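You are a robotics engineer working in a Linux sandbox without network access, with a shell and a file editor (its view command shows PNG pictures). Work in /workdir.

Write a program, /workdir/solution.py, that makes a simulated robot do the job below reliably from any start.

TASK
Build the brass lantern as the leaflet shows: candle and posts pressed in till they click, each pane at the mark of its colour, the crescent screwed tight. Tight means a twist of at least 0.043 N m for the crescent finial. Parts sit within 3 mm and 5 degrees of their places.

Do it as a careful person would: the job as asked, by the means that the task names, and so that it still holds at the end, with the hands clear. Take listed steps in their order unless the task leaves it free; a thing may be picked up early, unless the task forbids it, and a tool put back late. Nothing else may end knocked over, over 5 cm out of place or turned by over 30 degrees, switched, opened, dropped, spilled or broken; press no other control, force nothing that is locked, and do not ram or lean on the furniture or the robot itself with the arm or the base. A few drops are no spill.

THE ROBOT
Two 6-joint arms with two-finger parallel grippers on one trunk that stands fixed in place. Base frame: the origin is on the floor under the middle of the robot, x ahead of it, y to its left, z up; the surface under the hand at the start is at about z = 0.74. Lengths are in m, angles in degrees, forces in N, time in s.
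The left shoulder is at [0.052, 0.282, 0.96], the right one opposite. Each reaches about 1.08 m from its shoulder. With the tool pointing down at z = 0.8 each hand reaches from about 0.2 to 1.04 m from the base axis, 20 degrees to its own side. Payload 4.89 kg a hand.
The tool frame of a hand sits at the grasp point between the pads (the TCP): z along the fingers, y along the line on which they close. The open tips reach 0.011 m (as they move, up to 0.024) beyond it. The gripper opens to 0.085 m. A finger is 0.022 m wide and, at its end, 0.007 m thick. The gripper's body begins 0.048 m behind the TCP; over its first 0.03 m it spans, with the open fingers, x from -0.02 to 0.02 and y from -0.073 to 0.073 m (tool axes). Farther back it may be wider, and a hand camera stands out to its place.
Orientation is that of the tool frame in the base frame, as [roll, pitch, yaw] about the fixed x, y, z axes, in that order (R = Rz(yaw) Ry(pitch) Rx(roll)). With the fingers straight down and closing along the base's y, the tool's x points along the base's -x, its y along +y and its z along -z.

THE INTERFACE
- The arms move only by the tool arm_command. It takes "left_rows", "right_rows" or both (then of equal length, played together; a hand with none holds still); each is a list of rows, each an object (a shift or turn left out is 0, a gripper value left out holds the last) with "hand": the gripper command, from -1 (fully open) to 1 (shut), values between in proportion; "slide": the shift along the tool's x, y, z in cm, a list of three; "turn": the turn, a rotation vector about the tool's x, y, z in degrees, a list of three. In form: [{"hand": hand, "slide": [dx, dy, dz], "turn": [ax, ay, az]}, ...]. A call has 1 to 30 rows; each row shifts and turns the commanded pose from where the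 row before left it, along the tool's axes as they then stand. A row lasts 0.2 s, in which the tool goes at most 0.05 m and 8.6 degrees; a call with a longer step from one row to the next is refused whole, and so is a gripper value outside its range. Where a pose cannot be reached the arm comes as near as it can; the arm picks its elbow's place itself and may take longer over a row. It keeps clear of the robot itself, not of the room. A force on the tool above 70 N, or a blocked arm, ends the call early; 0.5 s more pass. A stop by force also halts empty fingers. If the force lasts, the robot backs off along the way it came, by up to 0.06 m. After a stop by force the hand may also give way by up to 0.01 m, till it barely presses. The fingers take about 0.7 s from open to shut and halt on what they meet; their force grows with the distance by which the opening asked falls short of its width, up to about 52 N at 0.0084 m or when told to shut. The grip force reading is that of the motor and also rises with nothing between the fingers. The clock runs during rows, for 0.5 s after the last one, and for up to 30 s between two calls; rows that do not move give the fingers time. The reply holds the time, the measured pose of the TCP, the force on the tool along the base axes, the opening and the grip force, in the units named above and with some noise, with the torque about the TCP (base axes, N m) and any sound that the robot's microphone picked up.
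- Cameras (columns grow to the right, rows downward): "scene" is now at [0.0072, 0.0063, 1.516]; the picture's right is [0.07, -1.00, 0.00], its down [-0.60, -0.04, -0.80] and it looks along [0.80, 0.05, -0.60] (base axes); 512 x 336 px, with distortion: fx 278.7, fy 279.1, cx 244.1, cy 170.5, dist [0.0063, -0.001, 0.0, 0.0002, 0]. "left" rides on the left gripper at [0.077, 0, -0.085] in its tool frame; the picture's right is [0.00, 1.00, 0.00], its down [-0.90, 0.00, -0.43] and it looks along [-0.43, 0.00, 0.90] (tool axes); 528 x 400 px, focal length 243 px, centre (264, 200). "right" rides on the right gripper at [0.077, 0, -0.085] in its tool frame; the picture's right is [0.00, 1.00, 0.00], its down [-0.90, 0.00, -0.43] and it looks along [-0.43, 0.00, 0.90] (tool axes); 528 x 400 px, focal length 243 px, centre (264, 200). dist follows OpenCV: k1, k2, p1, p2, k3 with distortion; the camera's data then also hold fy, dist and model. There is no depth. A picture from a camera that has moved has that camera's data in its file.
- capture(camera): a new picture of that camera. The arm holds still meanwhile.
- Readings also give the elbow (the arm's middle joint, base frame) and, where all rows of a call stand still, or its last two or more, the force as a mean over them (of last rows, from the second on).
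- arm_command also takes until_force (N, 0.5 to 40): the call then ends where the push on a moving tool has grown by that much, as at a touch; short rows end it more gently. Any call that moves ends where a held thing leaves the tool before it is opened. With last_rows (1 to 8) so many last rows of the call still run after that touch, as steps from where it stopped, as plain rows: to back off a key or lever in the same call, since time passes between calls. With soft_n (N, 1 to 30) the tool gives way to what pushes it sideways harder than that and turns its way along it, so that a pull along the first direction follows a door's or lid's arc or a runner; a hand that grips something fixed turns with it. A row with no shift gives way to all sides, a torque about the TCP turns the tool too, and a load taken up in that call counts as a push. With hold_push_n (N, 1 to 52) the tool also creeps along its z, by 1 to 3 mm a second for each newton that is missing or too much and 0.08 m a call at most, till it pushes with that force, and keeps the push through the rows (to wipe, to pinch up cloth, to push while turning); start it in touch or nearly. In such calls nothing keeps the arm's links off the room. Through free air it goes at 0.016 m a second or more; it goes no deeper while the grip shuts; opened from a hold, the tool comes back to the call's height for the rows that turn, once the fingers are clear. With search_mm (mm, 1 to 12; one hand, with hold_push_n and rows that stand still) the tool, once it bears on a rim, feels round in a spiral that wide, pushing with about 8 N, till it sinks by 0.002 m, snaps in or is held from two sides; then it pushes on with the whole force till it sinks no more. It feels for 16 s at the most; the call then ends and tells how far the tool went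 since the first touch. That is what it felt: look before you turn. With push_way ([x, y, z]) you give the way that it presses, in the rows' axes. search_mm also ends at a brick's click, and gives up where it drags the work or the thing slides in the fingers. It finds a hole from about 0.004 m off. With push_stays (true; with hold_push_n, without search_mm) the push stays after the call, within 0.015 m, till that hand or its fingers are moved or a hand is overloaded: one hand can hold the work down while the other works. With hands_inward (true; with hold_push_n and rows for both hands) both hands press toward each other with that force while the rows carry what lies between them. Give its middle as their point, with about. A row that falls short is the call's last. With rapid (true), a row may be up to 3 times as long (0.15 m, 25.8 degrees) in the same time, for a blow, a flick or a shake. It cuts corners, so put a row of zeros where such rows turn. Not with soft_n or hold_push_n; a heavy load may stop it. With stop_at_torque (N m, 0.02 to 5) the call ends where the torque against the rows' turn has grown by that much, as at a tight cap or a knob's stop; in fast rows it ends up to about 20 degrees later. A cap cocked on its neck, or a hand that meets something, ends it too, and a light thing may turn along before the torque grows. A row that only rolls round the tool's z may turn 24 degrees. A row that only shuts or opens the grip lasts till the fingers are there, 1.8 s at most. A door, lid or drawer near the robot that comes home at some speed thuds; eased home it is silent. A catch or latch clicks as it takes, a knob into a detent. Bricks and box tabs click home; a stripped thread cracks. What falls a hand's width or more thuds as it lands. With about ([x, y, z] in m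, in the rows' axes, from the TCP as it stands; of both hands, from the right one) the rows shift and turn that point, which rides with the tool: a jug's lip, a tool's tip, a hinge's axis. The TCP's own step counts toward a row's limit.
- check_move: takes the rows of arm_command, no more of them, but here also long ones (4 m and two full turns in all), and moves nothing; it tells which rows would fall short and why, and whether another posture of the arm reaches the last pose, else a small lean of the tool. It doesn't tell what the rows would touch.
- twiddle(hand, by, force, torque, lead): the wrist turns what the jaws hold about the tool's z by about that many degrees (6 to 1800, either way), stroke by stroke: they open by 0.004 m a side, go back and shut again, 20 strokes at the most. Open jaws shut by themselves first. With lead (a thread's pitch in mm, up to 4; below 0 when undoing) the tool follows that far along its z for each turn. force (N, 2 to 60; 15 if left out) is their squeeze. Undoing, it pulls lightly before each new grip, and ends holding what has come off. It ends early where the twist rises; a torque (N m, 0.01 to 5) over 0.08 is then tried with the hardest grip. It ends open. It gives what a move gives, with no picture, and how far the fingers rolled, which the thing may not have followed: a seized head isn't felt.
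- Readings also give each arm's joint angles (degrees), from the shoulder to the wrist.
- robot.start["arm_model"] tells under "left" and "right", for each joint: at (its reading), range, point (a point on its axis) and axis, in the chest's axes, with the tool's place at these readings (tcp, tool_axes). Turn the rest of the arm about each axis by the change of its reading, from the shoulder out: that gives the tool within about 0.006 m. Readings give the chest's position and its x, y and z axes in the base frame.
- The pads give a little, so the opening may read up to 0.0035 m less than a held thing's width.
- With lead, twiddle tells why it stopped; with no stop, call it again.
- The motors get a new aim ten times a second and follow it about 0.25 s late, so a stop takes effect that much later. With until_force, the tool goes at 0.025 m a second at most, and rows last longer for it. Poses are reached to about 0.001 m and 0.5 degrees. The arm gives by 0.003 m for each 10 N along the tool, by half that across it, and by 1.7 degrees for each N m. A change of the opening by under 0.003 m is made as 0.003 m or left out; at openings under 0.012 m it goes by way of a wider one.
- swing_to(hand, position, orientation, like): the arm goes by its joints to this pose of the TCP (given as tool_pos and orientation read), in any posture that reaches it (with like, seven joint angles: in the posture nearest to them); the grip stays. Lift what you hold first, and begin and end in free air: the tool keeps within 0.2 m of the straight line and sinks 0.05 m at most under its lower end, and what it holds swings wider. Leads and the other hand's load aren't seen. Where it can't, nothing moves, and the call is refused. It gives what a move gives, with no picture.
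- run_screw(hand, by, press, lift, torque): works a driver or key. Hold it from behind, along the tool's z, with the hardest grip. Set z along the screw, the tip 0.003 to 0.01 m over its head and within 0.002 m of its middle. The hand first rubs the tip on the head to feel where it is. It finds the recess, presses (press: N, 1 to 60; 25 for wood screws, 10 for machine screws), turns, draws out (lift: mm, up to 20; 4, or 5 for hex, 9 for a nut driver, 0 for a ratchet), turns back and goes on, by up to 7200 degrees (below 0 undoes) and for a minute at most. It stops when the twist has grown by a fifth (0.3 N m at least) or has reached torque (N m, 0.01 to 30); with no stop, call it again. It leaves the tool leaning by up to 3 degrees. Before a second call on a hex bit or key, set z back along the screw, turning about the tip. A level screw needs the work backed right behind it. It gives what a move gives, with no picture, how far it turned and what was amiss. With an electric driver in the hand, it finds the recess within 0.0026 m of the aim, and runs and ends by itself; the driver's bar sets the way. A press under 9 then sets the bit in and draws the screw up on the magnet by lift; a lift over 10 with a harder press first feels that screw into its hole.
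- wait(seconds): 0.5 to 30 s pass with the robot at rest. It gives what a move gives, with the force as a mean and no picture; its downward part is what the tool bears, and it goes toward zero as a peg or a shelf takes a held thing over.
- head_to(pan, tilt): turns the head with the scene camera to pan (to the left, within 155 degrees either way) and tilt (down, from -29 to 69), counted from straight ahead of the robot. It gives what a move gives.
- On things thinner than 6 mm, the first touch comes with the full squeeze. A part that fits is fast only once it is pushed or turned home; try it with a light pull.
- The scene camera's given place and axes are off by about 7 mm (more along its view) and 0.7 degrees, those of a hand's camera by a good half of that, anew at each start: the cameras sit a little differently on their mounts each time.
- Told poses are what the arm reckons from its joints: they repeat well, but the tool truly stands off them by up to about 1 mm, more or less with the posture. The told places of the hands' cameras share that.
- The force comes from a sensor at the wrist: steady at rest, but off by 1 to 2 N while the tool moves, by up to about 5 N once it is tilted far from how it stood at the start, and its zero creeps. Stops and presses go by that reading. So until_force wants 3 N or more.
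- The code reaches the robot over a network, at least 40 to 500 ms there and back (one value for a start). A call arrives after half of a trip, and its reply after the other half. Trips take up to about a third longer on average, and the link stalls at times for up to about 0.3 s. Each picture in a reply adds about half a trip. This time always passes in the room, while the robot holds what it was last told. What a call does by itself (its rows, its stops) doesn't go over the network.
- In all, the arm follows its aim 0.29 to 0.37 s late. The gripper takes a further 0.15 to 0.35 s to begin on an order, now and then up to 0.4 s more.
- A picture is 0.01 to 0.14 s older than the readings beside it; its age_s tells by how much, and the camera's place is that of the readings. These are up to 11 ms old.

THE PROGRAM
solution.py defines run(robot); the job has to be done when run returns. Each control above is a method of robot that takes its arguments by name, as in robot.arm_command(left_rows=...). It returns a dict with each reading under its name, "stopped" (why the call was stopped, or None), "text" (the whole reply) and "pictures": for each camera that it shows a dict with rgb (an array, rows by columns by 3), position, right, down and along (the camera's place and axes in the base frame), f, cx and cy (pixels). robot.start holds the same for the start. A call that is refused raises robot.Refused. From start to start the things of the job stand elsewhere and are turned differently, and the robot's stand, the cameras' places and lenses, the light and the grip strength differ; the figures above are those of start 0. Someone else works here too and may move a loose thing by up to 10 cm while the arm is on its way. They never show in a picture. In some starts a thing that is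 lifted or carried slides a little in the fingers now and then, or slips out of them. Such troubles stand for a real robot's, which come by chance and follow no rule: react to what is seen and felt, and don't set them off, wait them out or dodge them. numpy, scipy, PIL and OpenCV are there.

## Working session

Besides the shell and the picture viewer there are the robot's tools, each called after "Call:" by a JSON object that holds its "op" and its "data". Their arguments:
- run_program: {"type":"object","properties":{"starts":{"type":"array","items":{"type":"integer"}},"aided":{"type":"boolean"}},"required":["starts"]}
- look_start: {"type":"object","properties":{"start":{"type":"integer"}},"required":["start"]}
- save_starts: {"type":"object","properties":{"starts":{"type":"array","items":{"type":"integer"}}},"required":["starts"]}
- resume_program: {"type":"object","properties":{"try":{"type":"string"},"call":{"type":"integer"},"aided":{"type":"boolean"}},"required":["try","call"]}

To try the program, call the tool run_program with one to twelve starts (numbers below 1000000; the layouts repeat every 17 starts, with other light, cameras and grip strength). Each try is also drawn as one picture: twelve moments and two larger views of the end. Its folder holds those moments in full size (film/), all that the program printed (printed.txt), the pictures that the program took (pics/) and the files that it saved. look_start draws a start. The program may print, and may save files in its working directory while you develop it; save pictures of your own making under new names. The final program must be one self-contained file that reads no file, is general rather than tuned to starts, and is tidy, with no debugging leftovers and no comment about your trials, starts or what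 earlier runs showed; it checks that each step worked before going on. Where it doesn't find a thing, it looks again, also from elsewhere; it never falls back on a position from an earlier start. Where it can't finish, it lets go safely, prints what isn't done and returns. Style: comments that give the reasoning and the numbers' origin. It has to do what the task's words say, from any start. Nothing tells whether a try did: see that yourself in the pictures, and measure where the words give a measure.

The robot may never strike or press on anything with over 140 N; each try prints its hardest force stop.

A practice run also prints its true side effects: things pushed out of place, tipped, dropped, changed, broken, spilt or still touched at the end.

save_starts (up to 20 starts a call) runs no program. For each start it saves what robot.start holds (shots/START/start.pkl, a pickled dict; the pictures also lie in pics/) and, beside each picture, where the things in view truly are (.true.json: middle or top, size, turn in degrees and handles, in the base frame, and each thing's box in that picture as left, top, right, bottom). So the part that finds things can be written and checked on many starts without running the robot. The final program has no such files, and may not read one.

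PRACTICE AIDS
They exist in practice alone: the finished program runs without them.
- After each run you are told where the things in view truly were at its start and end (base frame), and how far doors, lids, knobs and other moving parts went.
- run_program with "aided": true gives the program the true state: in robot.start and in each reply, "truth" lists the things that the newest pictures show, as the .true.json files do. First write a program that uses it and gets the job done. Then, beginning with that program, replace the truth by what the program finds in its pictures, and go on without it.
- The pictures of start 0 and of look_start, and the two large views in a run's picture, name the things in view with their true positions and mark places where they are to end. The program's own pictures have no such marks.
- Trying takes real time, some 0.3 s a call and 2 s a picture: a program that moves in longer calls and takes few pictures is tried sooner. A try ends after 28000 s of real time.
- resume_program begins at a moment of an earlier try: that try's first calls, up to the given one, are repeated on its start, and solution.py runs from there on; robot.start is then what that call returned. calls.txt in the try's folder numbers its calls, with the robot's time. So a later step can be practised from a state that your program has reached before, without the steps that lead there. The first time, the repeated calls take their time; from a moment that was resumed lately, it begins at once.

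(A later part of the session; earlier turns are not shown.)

```bash
cd /workdir; cat src/d_cell.py
```

```text
# ---------------------------------------------------------------------------------------------
# Moving: what to keep clear of, a way round it, and the calls to the robot
# ---------------------------------------------------------------------------------------------

ROOMY = 0.04  # a gap that leaves nothing to wish for
TIGHT = 0.008  # the least gap on a journey: the arm follows late and cuts corners a little
SLIDE = 0.02  # how far a part can slide down in the fingers unnoticed: they overlap it by little more
ROW_SLIDE, ROW_TURN = 0.045, 8.0  # just under the most that a row may take
ABOVE_ALL = TABLE + 0.135  # no loose part stands higher than a post in its rack
GIVE_ALONG, GIVE_ACROSS = 0.3 * MM, 0.15 * MM  # how far the arm gives for each N, from the task
NOTHING = np.zeros((0, 3))
STILL = [{}] * 3  # rows after which the force is told as a mean


def jaw_row(opening):
    return {"hand": 1 - 2 * opening / FULL_OPENING}


class NoWay(Trouble):
    """No clear way was found, and nothing has moved."""


class Arm:
    def __init__(self, name, side, start):
        self.name, self.side, self.eye = name, side, Eye(start["pictures"][name]["rgb"])
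        self.home = shift(0.55, -0.34 * side, 1.02) @ DOWN  # out of the other's way and above all things
        self.retreat = shift(0.46, -0.42 * side, 1.1) @ DOWN  # still farther out of it
        self.other = None
        self.load, self.attempts = None, 0  # the thing that it holds, and how often it has tried to put that in
        self.gripped = self.in_hand = np.eye(4)  # the load's pose in the tool frame: at the grip, and as last measured
        self.read(start)

    def read(self, reply):
        axes = Rotation.from_euler("xyz", reply[self.name + "_orientation"], degrees=True).as_matrix()
        self.tool, self.opening = pose(reply[self.name + "_tool_pos"], axes), reply[self.name + "_width"]
        self.force, self.torque = np.array(reply[self.name + "_ft_force"]), np.array(reply[self.name + "_ft_torque"])
        self.joints = joints_for(self.side, self.tool)
        self.roll = self.side * self.joints[5]  # the wrist's turn, counted about the tool's z
        if self.load:
            self.load.frame = self.tool @ self.in_hand

    def hold(self, thing):
        self.load, thing.on, self.attempts = thing, None, 0
        self.gripped = self.in_hand = inverse(self.tool) @ thing.frame

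    def reaches(self, tool):
        return within_reach(joints_for(self.side, tool))

    def balls(self, tool=None, opening=None):
        return arm_balls(self.side, self.joints if tool is None else joints_for(self.side, tool), opening or self.opening)[1]

    def cargo(self):
        """Points on the load, in the tool frame."""
        return carry(self.in_hand, self.load.shape.coarse_skin) if self.load else NOTHING

    def effort(self, tool):
        """Roughly how far it is to a pose, in m; a turn of the wrist takes as long as 0.3 m for each radian."""
        turns = np.radians(joints_for(self.side, tool) - self.joints)[3:]
        return np.hypot(np.linalg.norm(tool[:3, 3] - self.tool[:3, 3]), 0.3 * np.linalg.norm(turns))


def padded(balls):
    """The bigger a ball, the less exactly it follows the arm."""
    return np.c_[balls[:, :3], balls[:, 3] + 0.2 * np.maximum(balls[:, 3] - 4.5 * MM, 0)]


class Space:
    """What one arm has to keep clear of: table, room, things, and the other arm if its balls are given."""

    def __init__(self, cell, arm, spared=(), beside=None):
        things = [thing for thing in cell.things if thing is not arm.load and thing not in spared]
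        self.tree = cKDTree(np.vstack([cell.backdrop] + [carry(thing.frame, thing.shape.skin) for thing in things]))
        self.arm, self.floor, self.beside = arm, cell.floor, None if beside is None else padded(beside)
        now = padded(arm.balls())
        self.left, self.right = max(cell.left, (now[:, 1] + now[:, 3]).max()), min(cell.right, (now[:, 1] - now[:, 3]).min())
        if arm.load:  # a post that topples reaches 0.11 m, and may roll on
            self.hazards = 2 * ramp(TableMap.distance_to(things), 0.11, 0) + 2 * ramp(cell.to_edge, 0.2, 0.05)

    def risk(self, tool):
        """How badly a slip could end here: hardly at all low over open cloth, worse high up or near things or the edge."""
        if not self.arm.load:
            return 0
        corners = carry(tool @ self.arm.in_hand, self.arm.load.shape.corners)
        return self.hazards[TableMap.cells(corners.mean(0))] + (corners[:, 2].min() - TABLE) / 0.1

    def snags(self, tool, cargo):
        """Whether the cargo would catch on something if it had slid down in the fingers."""
        return np.isfinite(self.tree.query(carry(tool, cargo) - SLIDE * UP, distance_upper_bound=5 * MM)[0]).any()

    def gap(self, joints, opening, cargo=NOTHING):
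        """The least gap round the arm and its cargo, up to ROOMY."""
        tool, balls = arm_balls(self.arm.side, joints, opening)
        balls = np.vstack([padded(balls), np.c_[carry(tool, cargo), np.full(len(cargo), MM)]])
        centres, radii = balls[:, :3], balls[:, 3]
        gaps = [ROOMY, (centres[:, 2] - radii)[centres[:, 0] > 0.25].min(initial=9) - self.floor,
                TIGHT + (np.minimum(self.left - centres[:, 1], centres[:, 1] - self.right) - radii).min()]
        for some in (radii < 0.02, radii >= 0.02):
            distance = self.tree.query(centres[some], distance_upper_bound=ROOMY + radii[some].max())[0]
            gaps.append((distance - radii[some]).min())
        if self.beside is not None:
            gaps.append(gap_between(balls, self.beside, ROOMY))
        return min(gaps)

    def gap_at(self, tools, opening, cargo=NOTHING):
        """The least gap over some tool poses; far below zero if one is out of reach."""
        postures = [joints_for(self.arm.side, tool) for tool in tools]
        return min(self.gap(joints, opening, cargo) for joints in postures) if all(map(within_reach, postures)) else -1


def line(start, end, pace, turn_pace=ROW_TURN):
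    """Poses along the straight line after start, no farther apart than the paces."""
    distance, angle = apart(start, end)
    count, step = int(max(distance / pace, angle / turn_pace)) + 1, step_between(start, end)
    return [nudged(start, step * (k + 1) / count) for k in range(count)]


def waypoints(arm, goal, dice):
    """Joint angles by way of which a journey may go: above, behind and beside its ends, and with dice some at random.
    With a load there are low ones too, in rings round the ends and the middle."""
    tools = [arm.home]
    for end in (arm.tool, goal):
        inward = (shoulder(arm.side) - end[:3, 3]) * [1, 1, 0]
        inward /= np.linalg.norm(inward)
        for rise in (0.04, 0.11, 0.2):
            raised = (shift(*(rise * UP + pull * inward)) @ end for pull in np.arange(0, 0.2, 0.02))
            tools.append(next(filter(arm.reaches, raised), end))
        tools += [end @ shift(z=-0.08), shift(*(0.03 * UP + 0.13 * inward)) @ end, pose(arm.home[:3, 3], end[:3, :3])]
        if dice:
            tools += [nudged(shift(z=0.08) @ end, dice.normal(0, [0.08] * 3 + [0.3] * 3)) for _ in range(20)]
            tools += [shift(*(far * axis)) @ end for far in (-0.07, 0.07) for axis in (end @ arm.in_hand)[:3, :3].T]
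    for share, radius in ((0, 0.08), (0, 0.17), (0.5, 0.15), (0.5, 0.28), (1, 0.1), (1, 0.2)) if arm.load else ():
        tool = nudged(arm.tool, share * step_between(arm.tool, goal))
        drop = carry(tool, arm.cargo())[:, 2].min() - TABLE - ROOMY if radius > 0.09 else 0
        tools += [shift(*carry(turn("z", heading), [radius, 0, -drop])) @ tool for heading in range(0, 360, 45)]
    return [joints_for(arm.side, tool) for tool in tools if arm.reaches(tool)]


def route(space, goal, dice):
    """Tool poses along a short, roomy and safe way to the goal, or None. The legs are straight in the joints' angles,
    so they stay within reach; they are tested only as the search (A*) comes to need them. From a tight end the gap
    has to widen at once; a thorough search, with dice, lets it stay as tight for a hand's width."""
    arm, opening, cargo = space.arm, space.arm.opening, space.arm.cargo()
    nodes = [arm.joints, joints_for(arm.side, goal)]
    ends = [(tool, space.gap(joints, opening, cargo)) for tool, joints in zip((arm.tool, goal), nodes)]
    if not arm.reaches(goal) or ends[1][1] < 0:
        return None
    nodes += [joints for joints in waypoints(arm, goal, dice) if space.gap(joints, opening, cargo) > TIGHT]

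    def between(a, b, share):
        return nodes[a] + share * (nodes[b] - nodes[a])

    @lru_cache(None)
    def span(a, b):
        """A leg's length, and the same weighted with the risk."""
        tools = [skeleton(arm.side, between(a, b, share))[0] for share in np.linspace(0, 1, 9 if arm.load else 4)]
        steps = [np.hypot(far, 0.3 * np.radians(angle)) + 1e-6 for far, angle in map(apart, tools, tools[1:])]
        return sum(steps), sum(step * (1 + space.risk(tool)) for step, tool in zip(steps, tools[1:]))

    def length(a, b):
        return span(min(a, b), max(a, b))[0]

    def price(a, b):
        return span(min(a, b), max(a, b))[1]

    def walk(a, b):
        """A leg's cost and poses. The steps are no longer than the gap, so nothing is missed and tight spots are slow."""
        share, cost, tools, gap = 0, price(a, b), [], space.gap(nodes[a], opening, cargo)
        while share < 1:
            step = np.clip(gap, 5 * MM, 0.025 if arm.load else ROOMY)
            share = min(share + step / length(a, b), 1)
            tools.append(skeleton(arm.side, between(a, b, share))[0])
            gap = space.gap(between(a, b, share), opening, cargo)
            if gap < min(TIGHT, *(at_end - 1.5 * MM + 0.1 * max(apart(end, tools[-1])[0] - 0.1 * bool(dice), 0)
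                                  for end, at_end in ends)):
                return None
            cost += step * (5 * (1 - gap / ROOMY) ** 2 + 30 * space.snags(tools[-1], cargo))
        return cost, tools

    queue, ways = [(0, 0, 0, 0, [])], {}
    while queue:
        _, cost, a, b, tools = heapq.heappop(queue)
        if b in ways:
            continue
        if tools is None:
            leg = walk(a, b)
            if leg:
                heapq.heappush(queue, (cost + leg[0] + length(b, 1), cost + leg[0], a, b, leg[1]))
            continue
        ways[b] = ways[a] + ways[a][-1:] + tools if b else []  # with a pause at each corner
        if b == 1:
            return ways[b]
        for c in set(range(len(nodes))) - set(ways):
            heapq.heappush(queue, (cost + 0.05 + price(b, c) + length(c, 1), cost + 0.05, b, c, None))
    return None


class Cell:
    """The robot and what is known of the things round it."""

    def __init__(self, robot):
        self.robot = robot
        self.arms = left, right = Arm("left", -1, robot.start), Arm("right", 1, robot.start)
        left.other, right.other = right, left
        self.things, self.heard, self.to_edge = [], [], None
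        self.setbacks, self.dice = 0, np.random.default_rng(0)  # how often the present step has failed
        # Until the table has been seen: stay above all parts and short of the leaflet and the side wall.
        self.floor, self.left, self.right = ABOVE_ALL, 0.59, -0.59
        self.backdrop = np.array([(1.07 + 0.27 * up, y, TABLE + up)
                                  for y, up in product(np.arange(-0.5, 0.5, 0.01), np.arange(0, 0.3, 0.01))])

    def whim(self):
        """Added to the cost of each choice, so that a step that has failed is not repeated in just the same way."""
        return 0.15 * self.setbacks * self.dice.random()

    def group(self, thing):
        """A thing with all that stands in it."""
        return [thing] + [other for other in self.things if other.on is thing]

    def vacant(self, thing):
        """Those of a part's berths in which no other stands, each as (rack or base, pose)."""
        taken = [other.frame for other in self.things if other.on and other.kind is thing.kind and other is not thing]
        return [(stand, stand.frame @ berth) for stand, berth in thing.berths
                if all(apart(frame, stand.frame @ berth)[0] > 0.015 for frame in taken)]

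    def holder(self, thing):
        return next((arm for arm in self.arms if arm.load is thing), None)

    def view(self, arm, reply):
        return View(arm.eye, arm.tool, np.vstack([arm.balls(), arm.other.balls()]), reply["pictures"][arm.name]["rgb"])

    def look(self, arm):
        """A new picture. Any thing on the table that it belies is marked for a search."""
        view = self.view(arm, self.robot.capture(camera=arm.name))
        for thing in self.things:
            if not thing.on and not self.holder(thing) and view.belies(thing):
                thing.doubted = True
        return view

    def command(self, arm, rows, **options):
        """Plays rows, and tells whether one of the stops in the options ended them."""
        for first in range(0, len(rows), 30):
            reply = self.robot.arm_command(**{arm.name + "_rows": rows[first:first + 30]}, **options)
            self.heard.append(reply.get("heard") or "")
            for either in self.arms:
                either.read(reply)
            if reply["stopped"]:
                break
        for either in self.arms:
            if either.load and (either.opening < 2 * MM or either is arm and "left the tool" in (reply["stopped"] or "")):
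                thing, either.load = either.load, None
                thing.frame = shift(*thing.middle[:2], TABLE) @ resting(thing.shape, thing.frame)
                thing.doubted = True
                raise Trouble(f"the {thing.name} slipped out of the {either.name} hand")
        if reply["stopped"] and not options:
            for thing in self.things:
                thing.doubted |= not thing.on and not self.holder(thing)
            raise Trouble(f"the {arm.name} arm was stopped: {reply['stopped']}")
        return bool(reply["stopped"])

    def follow(self, arm, tools, settle=False, **options):
        """Moves through tool poses, reckoned from the measured pose so that errors don't add up."""
        rows, last = [], arm.tool
        for tool in tools:
            for ahead in line(last, tool, ROW_SLIDE):
                step, last = step_between(last, ahead), ahead
                rows.append({"slide": (100 * step[:3]).tolist(), "turn": np.degrees(step[3:]).tolist()})
        return self.command(arm, rows + (STILL if settle else []), **options)

    def glide(self, arm, goal, pace=0.012, **options):
        return self.follow(arm, line(arm.tool, goal, pace, ROW_TURN * pace / ROW_SLIDE * 2), **options)

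    def trim(self, arm, goal, point):
        """Brings a point of the tool frame within 0.3 mm of its goal; friction leaves a move short by up to 1 mm."""
        for _ in range(3):
            if np.linalg.norm(carry(arm.tool, point) - carry(goal, point)) > 0.3 * MM:
                self.glide(arm, goal)

    def jaws(self, arm, opening):
        self.command(arm, [jaw_row(opening)])

    def go(self, arm, goal, thorough=False):
        way = route(Space(self, arm, beside=arm.other.balls()), goal, self.dice if thorough else None)
        if way:
            self.follow(arm, way)
            if apart(arm.tool, goal)[0] > 0.01:
                raise Trouble(f"the {arm.name} arm fell short of its goal")
        return bool(way)

    def park(self, arm):
        return apart(arm.tool, arm.home)[0] < 0.01 or self.go(arm, arm.home) or self.go(arm, arm.home, True)

    def travel(self, arm, goal, opening=None):
        """Goes round all things to a pose, with the other arm moved aside if need be, and sets the empty jaws."""
        if opening and opening < arm.opening - 3 * MM:
            self.jaws(arm, opening)
        if not self.go(arm, goal):
            if not arm.other.load:
                self.park(arm.other)
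            if not (self.go(arm, goal) or self.go(arm, goal, True)
                    or not arm.other.load and self.go(arm.other, arm.other.retreat) and self.go(arm, goal, True)):
                raise NoWay(f"there is no clear way for the {arm.name} arm")
        if opening and opening > arm.opening + 3 * MM:
            self.jaws(arm, opening)
```

```bash
cd /workdir; cat src/e_finder.py
```

```text
# ---------------------------------------------------------------------------------------------
# Finding the things
# ---------------------------------------------------------------------------------------------

# (x, y, heading, tilt, distance) of views that show the right half of the table from several sides.
TOUR = [(0.68, -0.2, 20, -10, 0.42), (0.85, -0.25, -50, 5, 0.42), (0.98, -0.3, 0, 10, 0.38),
        (0.82, -0.25, 10, 0, 0.42), (0.85, -0.15, 55, 15, 0.4), (0.82, -0.1, 100, 0, 0.42)]
SECOND_TOUR = [(0.62, -0.05, 80, -15, 0.42), (0.65, -0.38, 0, -15, 0.42), (0.9, -0.45, -20, 5, 0.38),
               (1.0, -0.3, 35, 15, 0.36), (1.0, -0.05, 20, 15, 0.34), (0.85, -0.1, -30, -5, 0.36)]
# Shares of an outline that lie on edges: a solid in its place has 0.6 to 0.9, a misplaced one mostly under 0.3.
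SURE, SUPPORTED = 0.56, 0.45


class Finder:
    def __init__(self, cell):
        self.cell = cell
        self.base, post_rack, pane_rack = Thing("base"), Thing("post rack"), Thing("pane rack")
        self.posts = [Thing("post", hole, post_rack, POST_HOLES) for hole in POST_HOLES]
        self.panes = [Thing("pane", groove, pane_rack, PANE_GROOVES) for groove in PANE_GROOVES]
        self.loose = {name: Thing(name) for name in ("crown", "dome", "candle", "finial")}
        cell.things = [self.base, post_rack, pane_rack, *self.loose.values(), *self.posts, *self.panes]
        for thing in cell.things:
            thing.doubted = not thing.on
        self.marks = None

    def views_from(self, arm, stations):
        """Pictures from those stations (point, heading, tilt, distance) to which there is a way."""
        views, space = [], Space(self.cell, arm)
        for point, heading, tilt, distance in stations:
            tool = viewpoint(point, heading * arm.side, tilt, distance)
            if not arm.load and space.gap_at([tool], FULL_OPENING) > TIGHT:
                with suppress(NoWay):
                    self.cell.travel(arm, tool, FULL_OPENING)
                    views.append(self.cell.look(arm))
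        return views

    def tour(self, stations):
        views = []
        for arm in self.cell.arms:
            if not arm.other.load:
                self.cell.park(arm.other)
            views += self.views_from(arm, [((x, y * arm.side, TABLE), *rest) for x, y, *rest in stations])
        return views

    def known(self):
        return [thing for thing in self.cell.things if not thing.doubted and not (thing.on and thing.on.doubted)]

    def doubted(self):
        return [thing for thing in self.cell.things if thing.doubted]

    def settle(self, thing, views, spread, alone=False):
        """Fits a thing, alone or with all that stands in it, to the nearest views, and gives the fitted guess."""
        views = sorted(views, key=lambda view: -view.shows(*view.project(thing.middle[None])).sum()
                       + np.linalg.norm(view.camera[:3, 3] - thing.middle))[:7]
        guess = Guess([thing] if alone else self.cell.group(thing), spread)
        things = list(dict.fromkeys(self.known() + self.cell.group(thing.on or thing)))
        fit([guess], views, things, 6, view_spread=[1] * len(views))
        guess.support *= guess.points > 40
        return guess

    def search(self, thing, views, table_map, enough):
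        """Looks for a thing in its berths and all over the table, in each way that it can rest. Unless the best
        find has enough support the thing stays doubted, but is left there for a closer look."""
        group, trials = self.cell.group(thing), [(0, 0, thing.frame, None)]
        local = [inverse(thing.frame) @ member.frame for member in group]

        def put(frame):
            for member, within in zip(group, local):
                member.frame = frame @ within

        for rest in thing.kind.rests:
            layout = [(member.shape, rest @ within) for member, within in zip(group, local)]
            for score, spot in table_map.search(layout, thing.period if lean_of(rest) < 1 else 360):
                put(spot @ rest)
                support = self.settle(thing, views, (6, 6, 0, 0, 0, 8)).support
                trials.append((score * support ** 2, support, thing.frame, None))
        for stand, berth in self.cell.vacant(thing):
            put(berth)
            support = self.settle(thing, views, (1.5, 1.5, 1.5, 2, 2, 2)).support
            trials.append((0.5 * support ** 2 * (support > SUPPORTED), support, thing.frame, stand))
        _, support, frame, thing.on = max(trials, key=lambda trial: trial[0])
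        thing.doubted = support < enough
        put(frame)

    def looks_round(self, thing, distance=0.33):
        """Pictures from several sides of the place where a thing is thought to be, by the nearer hand if it can."""
        views, point = [], thing.middle
        for arm in sorted(self.cell.arms, key=lambda arm: arm.side * point[1]):
            if len(views) < 3:
                views += self.views_from(arm, [(point, *slant, distance) for slant in ((-35, 0), (15, 15), (75, 0), (40, 25))])
        return views

    def survey(self):
        """Finds all things, and reads the colours of the marks and panes."""
        cell = self.cell
        views = [cell.view(arm, cell.robot.start) for arm in cell.arms]
        for count, stations in enumerate((TOUR, None, SECOND_TOUR, None) * 2):
            if count == 4:  # someone may have moved a thing between the pictures
                views = []
                for thing in cell.things:
                    thing.doubted = not thing.on
            unclear = self.doubted() or [self.base, self.panes[0].on]
            views += self.tour(stations) if stations else [view for thing in unclear for view in self.looks_round(thing)]
            # Big things first: they show how the cameras sit, which sharpens the map for the small ones.
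            for names in (("base",), ("post rack", "pane rack", "crown", "dome"), ("candle", "finial")):
                table_map = TableMap(views, self.known())
                for thing in self.doubted():
                    if thing.name in names:
                        self.search(thing, views, table_map, SURE if stations else SUPPORTED)
                guesses = [Guess(cell.group(thing), (4, 4, 0, 0, 0, 3)) for thing in self.known() if not thing.on]
                if guesses:
                    fit(guesses, views, self.known(), 6, mount_spread=(3, 0.4))
            if not self.doubted() and self.read_colours(views):
                cell.floor, cell.backdrop, cell.to_edge = TABLE, table_map.backdrop(cell.things), table_map.distance_to_edge()
                across = TableMap.YS[cell.to_edge.any(0)]  # a wall can only stand beyond the table
                cell.left, cell.right = max(cell.left, across.max()), min(cell.right, across.min())
                return
        missing = ", ".join(thing.name for thing in self.doubted())
        raise Trouble(f"not found: {missing}" if missing else "the panes' colours don't match the marks")

    def read_colours(self, views):
        def colour(frame, ys, zs):
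            points = carry(frame, [(0, y * MM, z * MM) for y, z in product(ys, zs)])
            u, v = np.hstack([view.eye.true_hues(view.rgb_at(points, self.cell.things)) for view in views])
            # With wood showing through it, blue glass comes as far as (0.6, 0.3); red begins at (1.2, -0.3).
            return 0 if len(u) < 15 else RED if np.median(u) > 0.9 else BLUE if np.median(v) > -0.2 else GREEN

        marks = [colour(self.base.frame @ turn("z", 30 + 60 * side) @ shift(60.3 * MM), range(-12, 13, 4), [28])
                 for side in range(6)]
        colours = [colour(pane.frame @ turn("z", 90), (-10, 0, 10), range(35, 90, 10)) for pane in self.panes]
        if sorted(marks) != sorted(colours) or not all(marks):
            return False
        self.marks, self.base.shape, self.base.period = marks, base_shape(tuple(marks)), 360
        for pane, stuff in zip(self.panes, colours):
            pane.colour, pane.shape = stuff, pane_shape(stuff)
        return True

    def calibrate(self):
        """Measures how each camera sits on its hand. Near and far views from several sides tell a shift from a turn."""
        for arm in self.cell.arms:
            stations = [(-50, -12, 0.2), (0, -5, 0.33), (30, 20, 0.2), (110, -12, 0.2), (70, 0, 0.28)]
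            views = self.views_from(arm, [(self.base.middle, *station) for station in stations])
            if len(views) > 2 and not self.base.doubted:
                fit([Guess([self.base], (4, 4, 0, 0, 0, 3))], views, self.known(), 8, (3, 0.4), [0.3] * len(views))

    def clear_doubts(self):
        """Finds all doubted things again. With a hand full, the free one may not get to see them all; only the base can't wait."""
        for thing in self.cell.things:
            if thing.doubted:
                try:
                    found = self.find_again(thing)
                finally:
                    self.cell.floor = TABLE
                if not found and (thing is self.base or not any(arm.load for arm in self.cell.arms)):
                    raise Lost(f"the {thing.name} can't be found")

    def find_again(self, thing):
        """Looks for a thing that may have moved or fallen: round where it was, and then all over the table.
        Each tour begins with new pictures, as the thing may have moved on since the last."""
        cell, foot, views = self.cell, thing.frame[:3, 3], []
        before = Guess(cell.group(thing), np.zeros(6))
        for arm in cell.arms:
            if padded(arm.balls())[:, 2].min() < ABOVE_ALL + 0.03 and not arm.load:
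                cell.park(arm)
        for stations in (None, None, TOUR, None, SECOND_TOUR + TOUR, None, TOUR, None):
            cell.floor, enough = ABOVE_ALL, SUPPORTED if views and not stations else SURE
            views = self.tour(stations) if stations else views + self.looks_round(thing)
            if not views:
                continue
            thing.doubted = self.settle(thing, views, (3, 3, 0, 0, 0, 3)).support < SURE + 0.1
            if thing.doubted:
                self.search(thing, views, TableMap(views, self.known()), enough)
                if thing.kind.depth and not thing.on:  # one of the small parts
                    self.choose(thing, [thing.frame] + leaning_poses(thing, views, self.known()), views, foot)
                elif thing.doubted and "rack" in thing.name:
                    self.take_stock(thing, views)
            if thing.kind.side_grip and not (thing.doubted or thing.on) and all(other.kind.side_grip for other in self.doubted()):
                # Nothing tall is astray, so the hand can go low. Only from there does a post's pin look other than its spike.
                cell.floor = TABLE
                near = self.looks_round(thing, 0.17)
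                self.choose(thing, [thing.frame], near if len(near) > 1 else near + views, foot)
                views += near
            if not thing.doubted:
                return True
        before.undo()
        return False

    def take_stock(self, rack, views):
        """If the rack itself is seen where it is thought to be, the parts that aren't seen in it have to be looked for."""
        if self.settle(rack, views, np.zeros(6), alone=True).support > SUPPORTED:
            for part in self.cell.group(rack)[1:]:
                if self.settle(part, views, (1, 1, 0, 2, 2, 2)).support < SUPPORTED - 0.1:
                    part.on, part.doubted = None, True

    def choose(self, thing, frames, views, foot):
        """Leaves a loose part in the best fit from some poses, each tried both ways round. A pane looks the same
        both ways; it will have toppled away from where its foot came down."""
        flip, trials = shift(*thing.shape.middle) @ turn("y", 180) @ shift(*-thing.shape.middle), []
        for frame in frames:
            for thing.frame in (frame, frame @ flip):
                guess = self.settle(thing, views, (4, 4, 4, 8, 8, 8))
                likelier = np.linalg.norm(thing.frame[:2, 3] - foot[:2]) < np.linalg.norm(thing.middle[:2] - foot[:2])
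                trials.append((guess.merit * (1.06 if likelier else 1), guess.support, thing.frame))
        _, support, thing.frame = max(trials, key=lambda trial: trial[0])
        thing.doubted, laid = support < SUPPORTED, thing.laid()
        if abs(carry(laid, thing.shape.corners) - carry(thing.frame, thing.shape.corners)).max() < 3 * MM:
            thing.frame = laid

    def clear_spots(self, thing, wanted, movable=(), planned=(), pitch=7):
        """Places on the table for a thing, best first: near the wanted one, and a hand's width from the edge and
        the other things, more from tall ones. The movable things count for less, planned ones as if they were there."""
        xs, ys = np.meshgrid(TableMap.XS, TableMap.YS, indexing="ij")
        cost = 0.25 * np.hypot(xs - wanted[0], ys - wanted[1]) + 1.5 * np.maximum(0.21 - self.cell.to_edge, 0)
        cost[self.cell.to_edge < 0.11] = np.inf
        if thing is self.base:  # an arm can work on the lantern's top up to 0.84 m away, if the other can make room
            cost += 4 * np.maximum(np.hypot(xs - shoulder(1)[0], abs(ys) - shoulder(1)[1]) - 0.84, 0) + 2 * np.maximum(abs(ys) - 0.13, 0)
        else:  # within these bounds a part can be gripped whichever way it comes to lie
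            cost += np.maximum(abs(ys) - 0.3, 0) + np.maximum(abs(xs - 0.75) - 0.15, 0)
        for other in [*self.cell.things, *planned]:
            if not other.on and not self.cell.holder(other) and other is not thing:
                group = self.cell.group(other)
                distance = TableMap.distance_to(group)
                tall = any(member.middle[2] > TABLE + 0.03 for member in group)
                crowding = 2 * np.maximum(0.14 - distance, 0) + tall * np.maximum(0.19 - distance, 0)
                crowding[distance < thing.shape.radius + 0.012] = np.inf
                cost += np.minimum(crowding, 0.11) if other in movable else crowding
        xs, ys, cost = (layer[::pitch, ::pitch].ravel() for layer in (xs, ys, cost))
        return [(xs[k], ys[k]) for k in np.argsort(cost) if np.isfinite(cost[k])]
```

```bash
cd /workdir; cat src/f_hands.py
```

```text
# ---------------------------------------------------------------------------------------------
# Gripping, handing over and setting down
# ---------------------------------------------------------------------------------------------

BACKED = shift(z=-0.055)  # from a grasp to where the fingers are clear of the part
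CLEAR = 2.5 * MM  # the least gap on the last, guarded stretch; things are known to about 1 mm
LIFT = 0.018 + SLIDE + TIGHT  # out of a rack's 18 mm deep groove, even if the part slides in the fingers
FLATTEST = 100  # the tool's least angle from pointing up, at a grip
TOUCH = 4  # N; the force reading wanders by up to 2 N while the tool moves


class Grasp:
    """The tool's pose in a part's frame. It is worked out in a frame with z up: the pads close on a point,
    and the fingertips reach past it until their lowest corner is down to a level."""

    def __init__(self, axes, point, level, width, room, upright=np.eye(4)):
        self.width, self.opening = width * MM, (width + 2 * room) * MM
        corner = 11 * MM * abs(axes[2, 0]) + (self.opening / 2 + 7 * MM) * abs(axes[2, 1])
        self.overlap = min((point[2] - level - corner) / -axes[2, 2], 26 * MM)
        self.tool = inverse(upright) @ pose(point, axes[:3, :3]) @ shift(z=self.overlap - tip_reach(self.width))
        self.cost = (180 - lean_of(axes)) / 100 + abs(axes[2, 1])  # the straighter from above, the better


@lru_cache(None)
def top_grasps(kind):
    """The grasps with which a part can be put in."""
    point, level, width, room, steepest = kind.top_grip
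    spins = range(0, 360, 60) if point[1] else range(0, 180, 180 if width < 6 else ROUND)
    tilts = np.linspace(-steepest, steepest, 2 * -(-steepest // 12) + 1)
    return [Grasp(turn("z", spin + flip) @ turn("y", tilt) @ DOWN, carry(turn("z", spin), point) * MM, level * MM, width, room)
            for spin, flip, tilt in product(spins, (0, 180), tilts)]


def side_grasps(thing):
    """Grasps across a part that lies or leans; a pane is taken across its edges, or over one of them by its faces.
    There are deep ones, and shallow ones for when the part lies on something."""
    if not thing.kind.side_grip or thing.period == ROUND and lean_of(thing.frame) < 15:
        return []
    (alongs, width), axis, grasps = thing.kind.side_grip, thing.frame[:3, 2], []
    across = np.cross(UP, axis) / np.hypot(*axis[:2]) if thing.period == ROUND else thing.frame[:3, 0]
    lying = pose(axes=np.c_[axis, across, np.cross(axis, across)])
    rolls = (0, -8, 8, -15, 15, -28, 28) if thing.period == ROUND else (0, 90, 180, 270)
    for along, flip, roll, tilt in product(alongs, (0, 180), rolls, range(-56, 57, 14)):
        axes, point = lying @ turn("z", flip) @ turn("x", roll) @ turn("y", tilt) @ DOWN, carry(thing.frame, [0, 0, along * MM])
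        for level in {max(TABLE + MM, point[2] - depth * MM) for depth in (18, 9, 3.5)} if lean_of(axes) > FLATTEST else ():
            grasps.append(Grasp(axes, point, level, thing.kind.top_grip[2] if roll in (90, 270) else width, 5.5, thing.frame))
            grasps[-1].cost += 0.3 * alongs.index(along) - 20 * grasps[-1].overlap
    return [grasp for grasp in grasps if grasp.overlap > MM]


def share(given, opening, grasp):
    """Whether a second hand can come to a grasp while the first holds the part."""
    first = padded(hand_balls(given, opening))
    return all(gap_between(first, padded(hand_balls(grasp.tool @ shift(z=-back), grasp.opening)), 0.01) > CLEAR
               for back in (0, 0.02))


class Hands:
    def __init__(self, cell, finder):
        self.cell, self.finder = cell, finder

    def picks(self, thing, grasps):
        """The (arm, grasp) pairs that can take a thing where it is, best first."""
        def cost(option):
            arm, tool = option[0], thing.frame @ option[1].tool
            stretch = np.linalg.norm(tool[:3, 3] - shoulder(arm.side))
            return option[1].cost + 0.2 * arm.effort(tool) + 0.6 * stretch + self.cell.whim()

        spaces = {arm: Space(self.cell, arm, spared=[thing]) for arm in self.cell.arms if not arm.load}
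        for arm, grasp in sorted(product(spaces, grasps), key=cost):
            tool, spaces[arm].floor = thing.frame @ grasp.tool, TABLE - CLEAR
            if lean_of(tool) > FLATTEST and spaces[arm].gap_at(
                    [tool, tool @ shift(z=-0.025), tool @ BACKED, shift(z=LIFT if thing.on else 0.03) @ tool], grasp.opening) > CLEAR:
                yield arm, grasp

    def close_on(self, arm, thing, grasp):
        """Feels its way to a grasp and grips; backs off again unless the jaws then have the thing's width."""
        cell, goal = self.cell, thing.frame @ grasp.tool
        cell.glide(arm, goal @ shift(z=-0.045))
        cell.glide(arm, goal @ shift(z=-0.006), 0.005, until_force=TOUCH) or cell.glide(arm, goal, 0.002, until_force=TOUCH)
        if apart(arm.tool, goal)[0] < 3 * MM:
            cell.jaws(arm, 0)
            if -3.5 * MM < arm.opening - grasp.width < 2 * MM and arm.opening > 2 * MM:  # the pads give
                # They have centred the thing and turned it square to themselves; along them it is where it was.
                x, _, z = carry(inverse(arm.tool), goal[:3, 3])
                thing.frame = arm.tool @ shift(x, 0, z) @ inverse(grasp.tool)
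                arm.hold(thing)
                return True
            cell.jaws(arm, grasp.opening)
        cell.glide(arm, arm.tool @ BACKED, 0.005)
        return False

    def pick(self, arm, thing, grasp, lift=0.03):
        cell, root, lift = self.cell, thing.on or thing, LIFT if thing.on else lift
        cell.travel(arm, thing.frame @ grasp.tool @ BACKED, grasp.opening)
        view, guess = cell.look(arm), Guess(cell.group(root), (3, 3, 0, 0, 0, 2))
        fit([guess], [view], cell.things, 9, view_spread=[0.1])
        if root.doubted or (guess.points > 25 and guess.support < SUPPORTED - 0.1):
            guess.undo()
            root.doubted = True
            raise Trouble(f"the {root.name} isn't where it was")
        if not self.close_on(arm, thing, grasp):
            thing.doubted = root.doubted = True
            raise Trouble(f"the grip missed the {thing.name}")
        cell.glide(arm, shift(z=lift) @ arm.tool, 0.006)

    def drag(self, thing):
        """Draws a low part toward open cloth with the shut fingertips pressed lightly on it, and tells whether it could."""
        cell, skin = self.cell, carry(thing.frame, thing.shape.skin)
        top = skin[np.argmax(skin[:, 2] - 0.3 * np.linalg.norm((skin - thing.middle)[:, :2], axis=1))]
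        room, touches = TableMap.distance_to([other for other in cell.things if other is not thing]), []
        for arm in cell.arms:
            space = Space(cell, arm, spared=[thing])
            space.floor = TABLE - CLEAR
            for tilt, spin in product(range(-60, 61, 15), range(0, 360, 20)):  # when tilted, the fingers touch with an edge
                tool = shift(*top) @ turn("z", spin) @ turn("y", tilt) @ DOWN @ shift(0.011 * np.sign(tilt), 0, -tip_reach(0))
                if not arm.load and top[2] < TABLE + 0.06 and space.gap_at([tool, shift(z=0.03) @ tool], 0) > CLEAR:
                    touches.append((abs(tilt) / 100 + 0.2 * arm.effort(tool) + cell.whim(), space, tool))
        ways = [np.r_[spot - thing.middle[:2], 0] for spot in self.finder.clear_spots(thing, thing.middle[:2])]
        for way in (way * min(1, 0.1 / np.linalg.norm(way)) for way in ways if np.linalg.norm(way) > 0.04):
            shifts = [shift(*share * way) for share in np.linspace(0, 1, 9)]
            overlaps = [(room[TableMap.cells(carry(step, skin))] == 0).sum() for step in shifts]
            for _, space, tool in sorted(touches, key=lambda touch: touch[0]) if max(overlaps) == overlaps[0] else ():
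                if space.gap_at([step @ tool for step in shifts], 0) > CLEAR:
                    arm, thing.doubted = space.arm, True
                    cell.jaws(arm, 0)
                    cell.travel(arm, shift(z=0.03) @ tool)
                    if cell.glide(arm, shift(z=-0.003) @ tool, 0.003, until_force=TOUCH):
                        cell.glide(arm, shift(*way) @ arm.tool, 0.005, hold_push_n=TOUCH, push_way=(-arm.tool[2, :3]).tolist())
                    cell.glide(arm, shift(z=0.03) @ arm.tool, 0.005)
                    return True
        return False

    def let_go(self, arm, opening):
        """The jaws first open a crack and wait, which catches a part that the pads have set swaying."""
        arm.load = None
        self.cell.command(arm, [jaw_row(min(arm.opening + 4.6 * MM, opening))] + 3 * STILL)
        self.cell.jaws(arm, opening)
        self.cell.glide(arm, arm.tool @ BACKED)

    def measure(self, arm, reference, rough, lantern=None):
        """Finds how the load sits in the hand from both cameras, in the frame that the reference arm reckons with,
        and tells whether it was made out. The pads centre it and keep it square to themselves. Most often it is
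        still as it was gripped; else it has slid, which it can do only downward, or has swung between the pads."""
        cell, thing = self.cell, arm.load
        views, pivot = [cell.look(reference), cell.look(reference.other)], arm.tool @ shift(z=0.012)
        if lantern and lantern.doubted:
            raise Trouble("the base has been moved")
        expected, trials = arm.tool @ (arm.gripped if rough else arm.in_hand), []
        starts = [(0, 0, (1, 1, 0.7, 3, 4, 6) if rough else (0.7, 0.7, 0.7, 0.4, 0.4, 1))]
        if rough:
            starts += [(slide, 0, (2, 1, 3, 3, 6, 6)) for slide in (5, 12, 19)]
            starts += [(0, swing, (3, 1, 3, 3, 6, 6)) for swing in (-10, 10, -20, 20, -32, 32)]
        flat = (1, 0.4, 1, 0.2, 1, 0.1) if arm.opening < 6 * MM else 1  # a flat part lies quite flat on the pads
        for slide, swing, spread in starts:
            thing.frame = shift(z=-slide * MM) @ pivot @ turn("y", swing) @ inverse(pivot) @ expected
            guess = Guess([thing], np.multiply(spread, flat), pivot)
            others = [Guess(cell.group(lantern), (2, 2, 0, 0, 0, 1))] if lantern else []
            fit([guess] + others, views, cell.things, 8 if rough else 4, view_spread=[0.1, 1.2])
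            rise = (thing.frame @ inverse(expected) @ pivot)[2, 3] - pivot[2, 3]
            odds = 1 if not trials else 0.97 if rise < -MM else 0.8
            trials.append((odds * guess.merit, guess.points > 25 and guess.support < SUPPORTED - 0.1, thing.frame))
        _, belied, frame = max(trials, key=lambda trial: trial[0])
        thing.frame = expected if belied else frame
        arm.in_hand = inverse(arm.tool) @ thing.frame
        return not belied

    def meeting(self, giver, thing, given, grasp):
        """A pose of the part at which the hands can meet in a V: low, and over a clear part of the table."""
        taker, one, other = giver.other, given[:3, 2], grasp.tool[:3, 2]
        up, across = -(one + other) / np.linalg.norm(one + other), (one - other) / np.linalg.norm(one - other)
        vee = inverse(pose(thing.shape.middle, np.c_[np.cross(across, up), across, up]))
        spaces = [Space(self.cell, arm, spared=[thing]) for arm in (giver, taker)]
        spots = [(x, y) for x, y in self.finder.clear_spots(thing, (0.72, 0), pitch=16) if x < 0.9 and abs(y) < 0.3]
        options = product(enumerate(spots), (0.1, 0.14, 0.19, 0.25), (0, -35, 35), (0, -20, 20))

        def cost(option):
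            (rank, _), height, yaw, lean = option
            return rank / 150 + height + (abs(yaw) + abs(lean)) / 1000 + 0.3 * self.cell.whim()

        for (_, (x, y)), height, yaw, lean in sorted(options, key=cost):
            frame = shift(x, y, TABLE + height) @ turn("z", yaw) @ turn("y", lean) @ turn("z", 90 - 90 * giver.side) @ vee
            tools = [[tool, tool @ BACKED] for tool in (frame @ given, frame @ grasp.tool)]
            if (all(arm.reaches(tool) for arm, pair in zip((giver, taker), tools) for tool in pair)
                    and all(space.gap_at(pair, 0.06) > 0.02 for space, pair in zip(spaces, tools))):
                return frame
        return None

    def hand_over(self, giver, grasp, frame):
        cell, taker, thing = self.cell, giver.other, giver.load
        cell.travel(giver, frame @ inverse(giver.in_hand))
        cell.travel(taker, thing.frame @ grasp.tool @ BACKED, grasp.opening)
        if not self.measure(giver, taker, rough=True) or not share(inverse(giver.in_hand), giver.opening, grasp):
            raise Trouble(f"the {thing.name} has shifted in the {giver.name} hand")
        if not self.close_on(taker, thing, grasp):
            raise Trouble(f"the {taker.name} hand missed the {thing.name}")
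        self.let_go(giver, giver.opening + 0.016)

    def rack_places(self, arm):
        """The load's two handiest places in its rack from which it can be taken again from above, each with
        a feel to both sides, as a berth has less than 1 mm to spare."""
        thing, places = arm.load, []

        def effort(place):
            return arm.effort(place @ inverse(arm.in_hand))

        for stand, berth in self.cell.vacant(thing):
            tools = [berth @ grasp.tool @ BACKED for grasp in top_grasps(thing.kind)]
            if stand is not self.finder.base and any(either.reaches(tool) for either in self.cell.arms for tool in tools):
                places.append((stand, min((berth @ turn("z", angle) for angle in range(0, 360, thing.period)), key=effort)))
        places.sort(key=lambda place: effort(place[1]))
        return [(stand, place @ shift(y=feel * MM)) for stand, place in places[:2] for feel in (0, 1, -1)]

    def set_down(self, arm, spots):
        """Sets the load in its rack if it has one, else on the first of the spots that is in reach, so that it won't topple."""
        cell, thing = self.cell, arm.load
        space, weight, opening = Space(cell, arm), 12 if thing.name == "base" else 0, arm.opening + 0.011
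        laid = thing.laid(-arm.tool[:3, 2])
        balls = hand_balls(laid @ inverse(arm.in_hand), arm.opening)
        proud = max(TABLE - (balls[:, 2] - balls[:, 3]).min(), 0)  # by how much the fingertips would meet the table first
        places = [(None, shift(*(spot - thing.middle[:2]), proud) @ laid) for spot in spots if proud < 0.02]
        for rack, place in self.rack_places(arm) + places:
            down = place @ inverse(arm.in_hand)
            above = shift(z=0.032 if rack else 0.012 + 2.5 * proud) @ down
            if space.gap_at([above], opening, arm.cargo()) > TIGHT and space.gap_at([down, down @ BACKED], opening) > -CLEAR:
                # Low and straight if that is clear, so that a slip does no harm.
                way = line(arm.tool, above, 0.01)
                if Space(cell, arm, beside=arm.other.balls()).gap_at(way, arm.opening, arm.cargo()) > TIGHT - 2 * MM:
                    cell.glide(arm, above, 0.02)
                else:
                    cell.travel(arm, above)
                cell.trim(arm, above, arm.in_hand[:3, 3])
                cell.glide(arm, shift(z=-0.004 - weight * GIVE_ALONG) @ down, 0.0015, until_force=TOUCH + weight / 2)
                if rack and arm.tool[2, 3] > down[2, 3] + 0.008:  # it stands on the rack's top
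                    cell.glide(arm, above, 0.005)
                    continue
                self.let_go(arm, opening)
                thing.on, thing.frame, thing.doubted = rack, place, not weight  # a light part may rock or roll as the jaws open
                return
        raise Trouble(f"there is no place to set the {thing.name} down")
```

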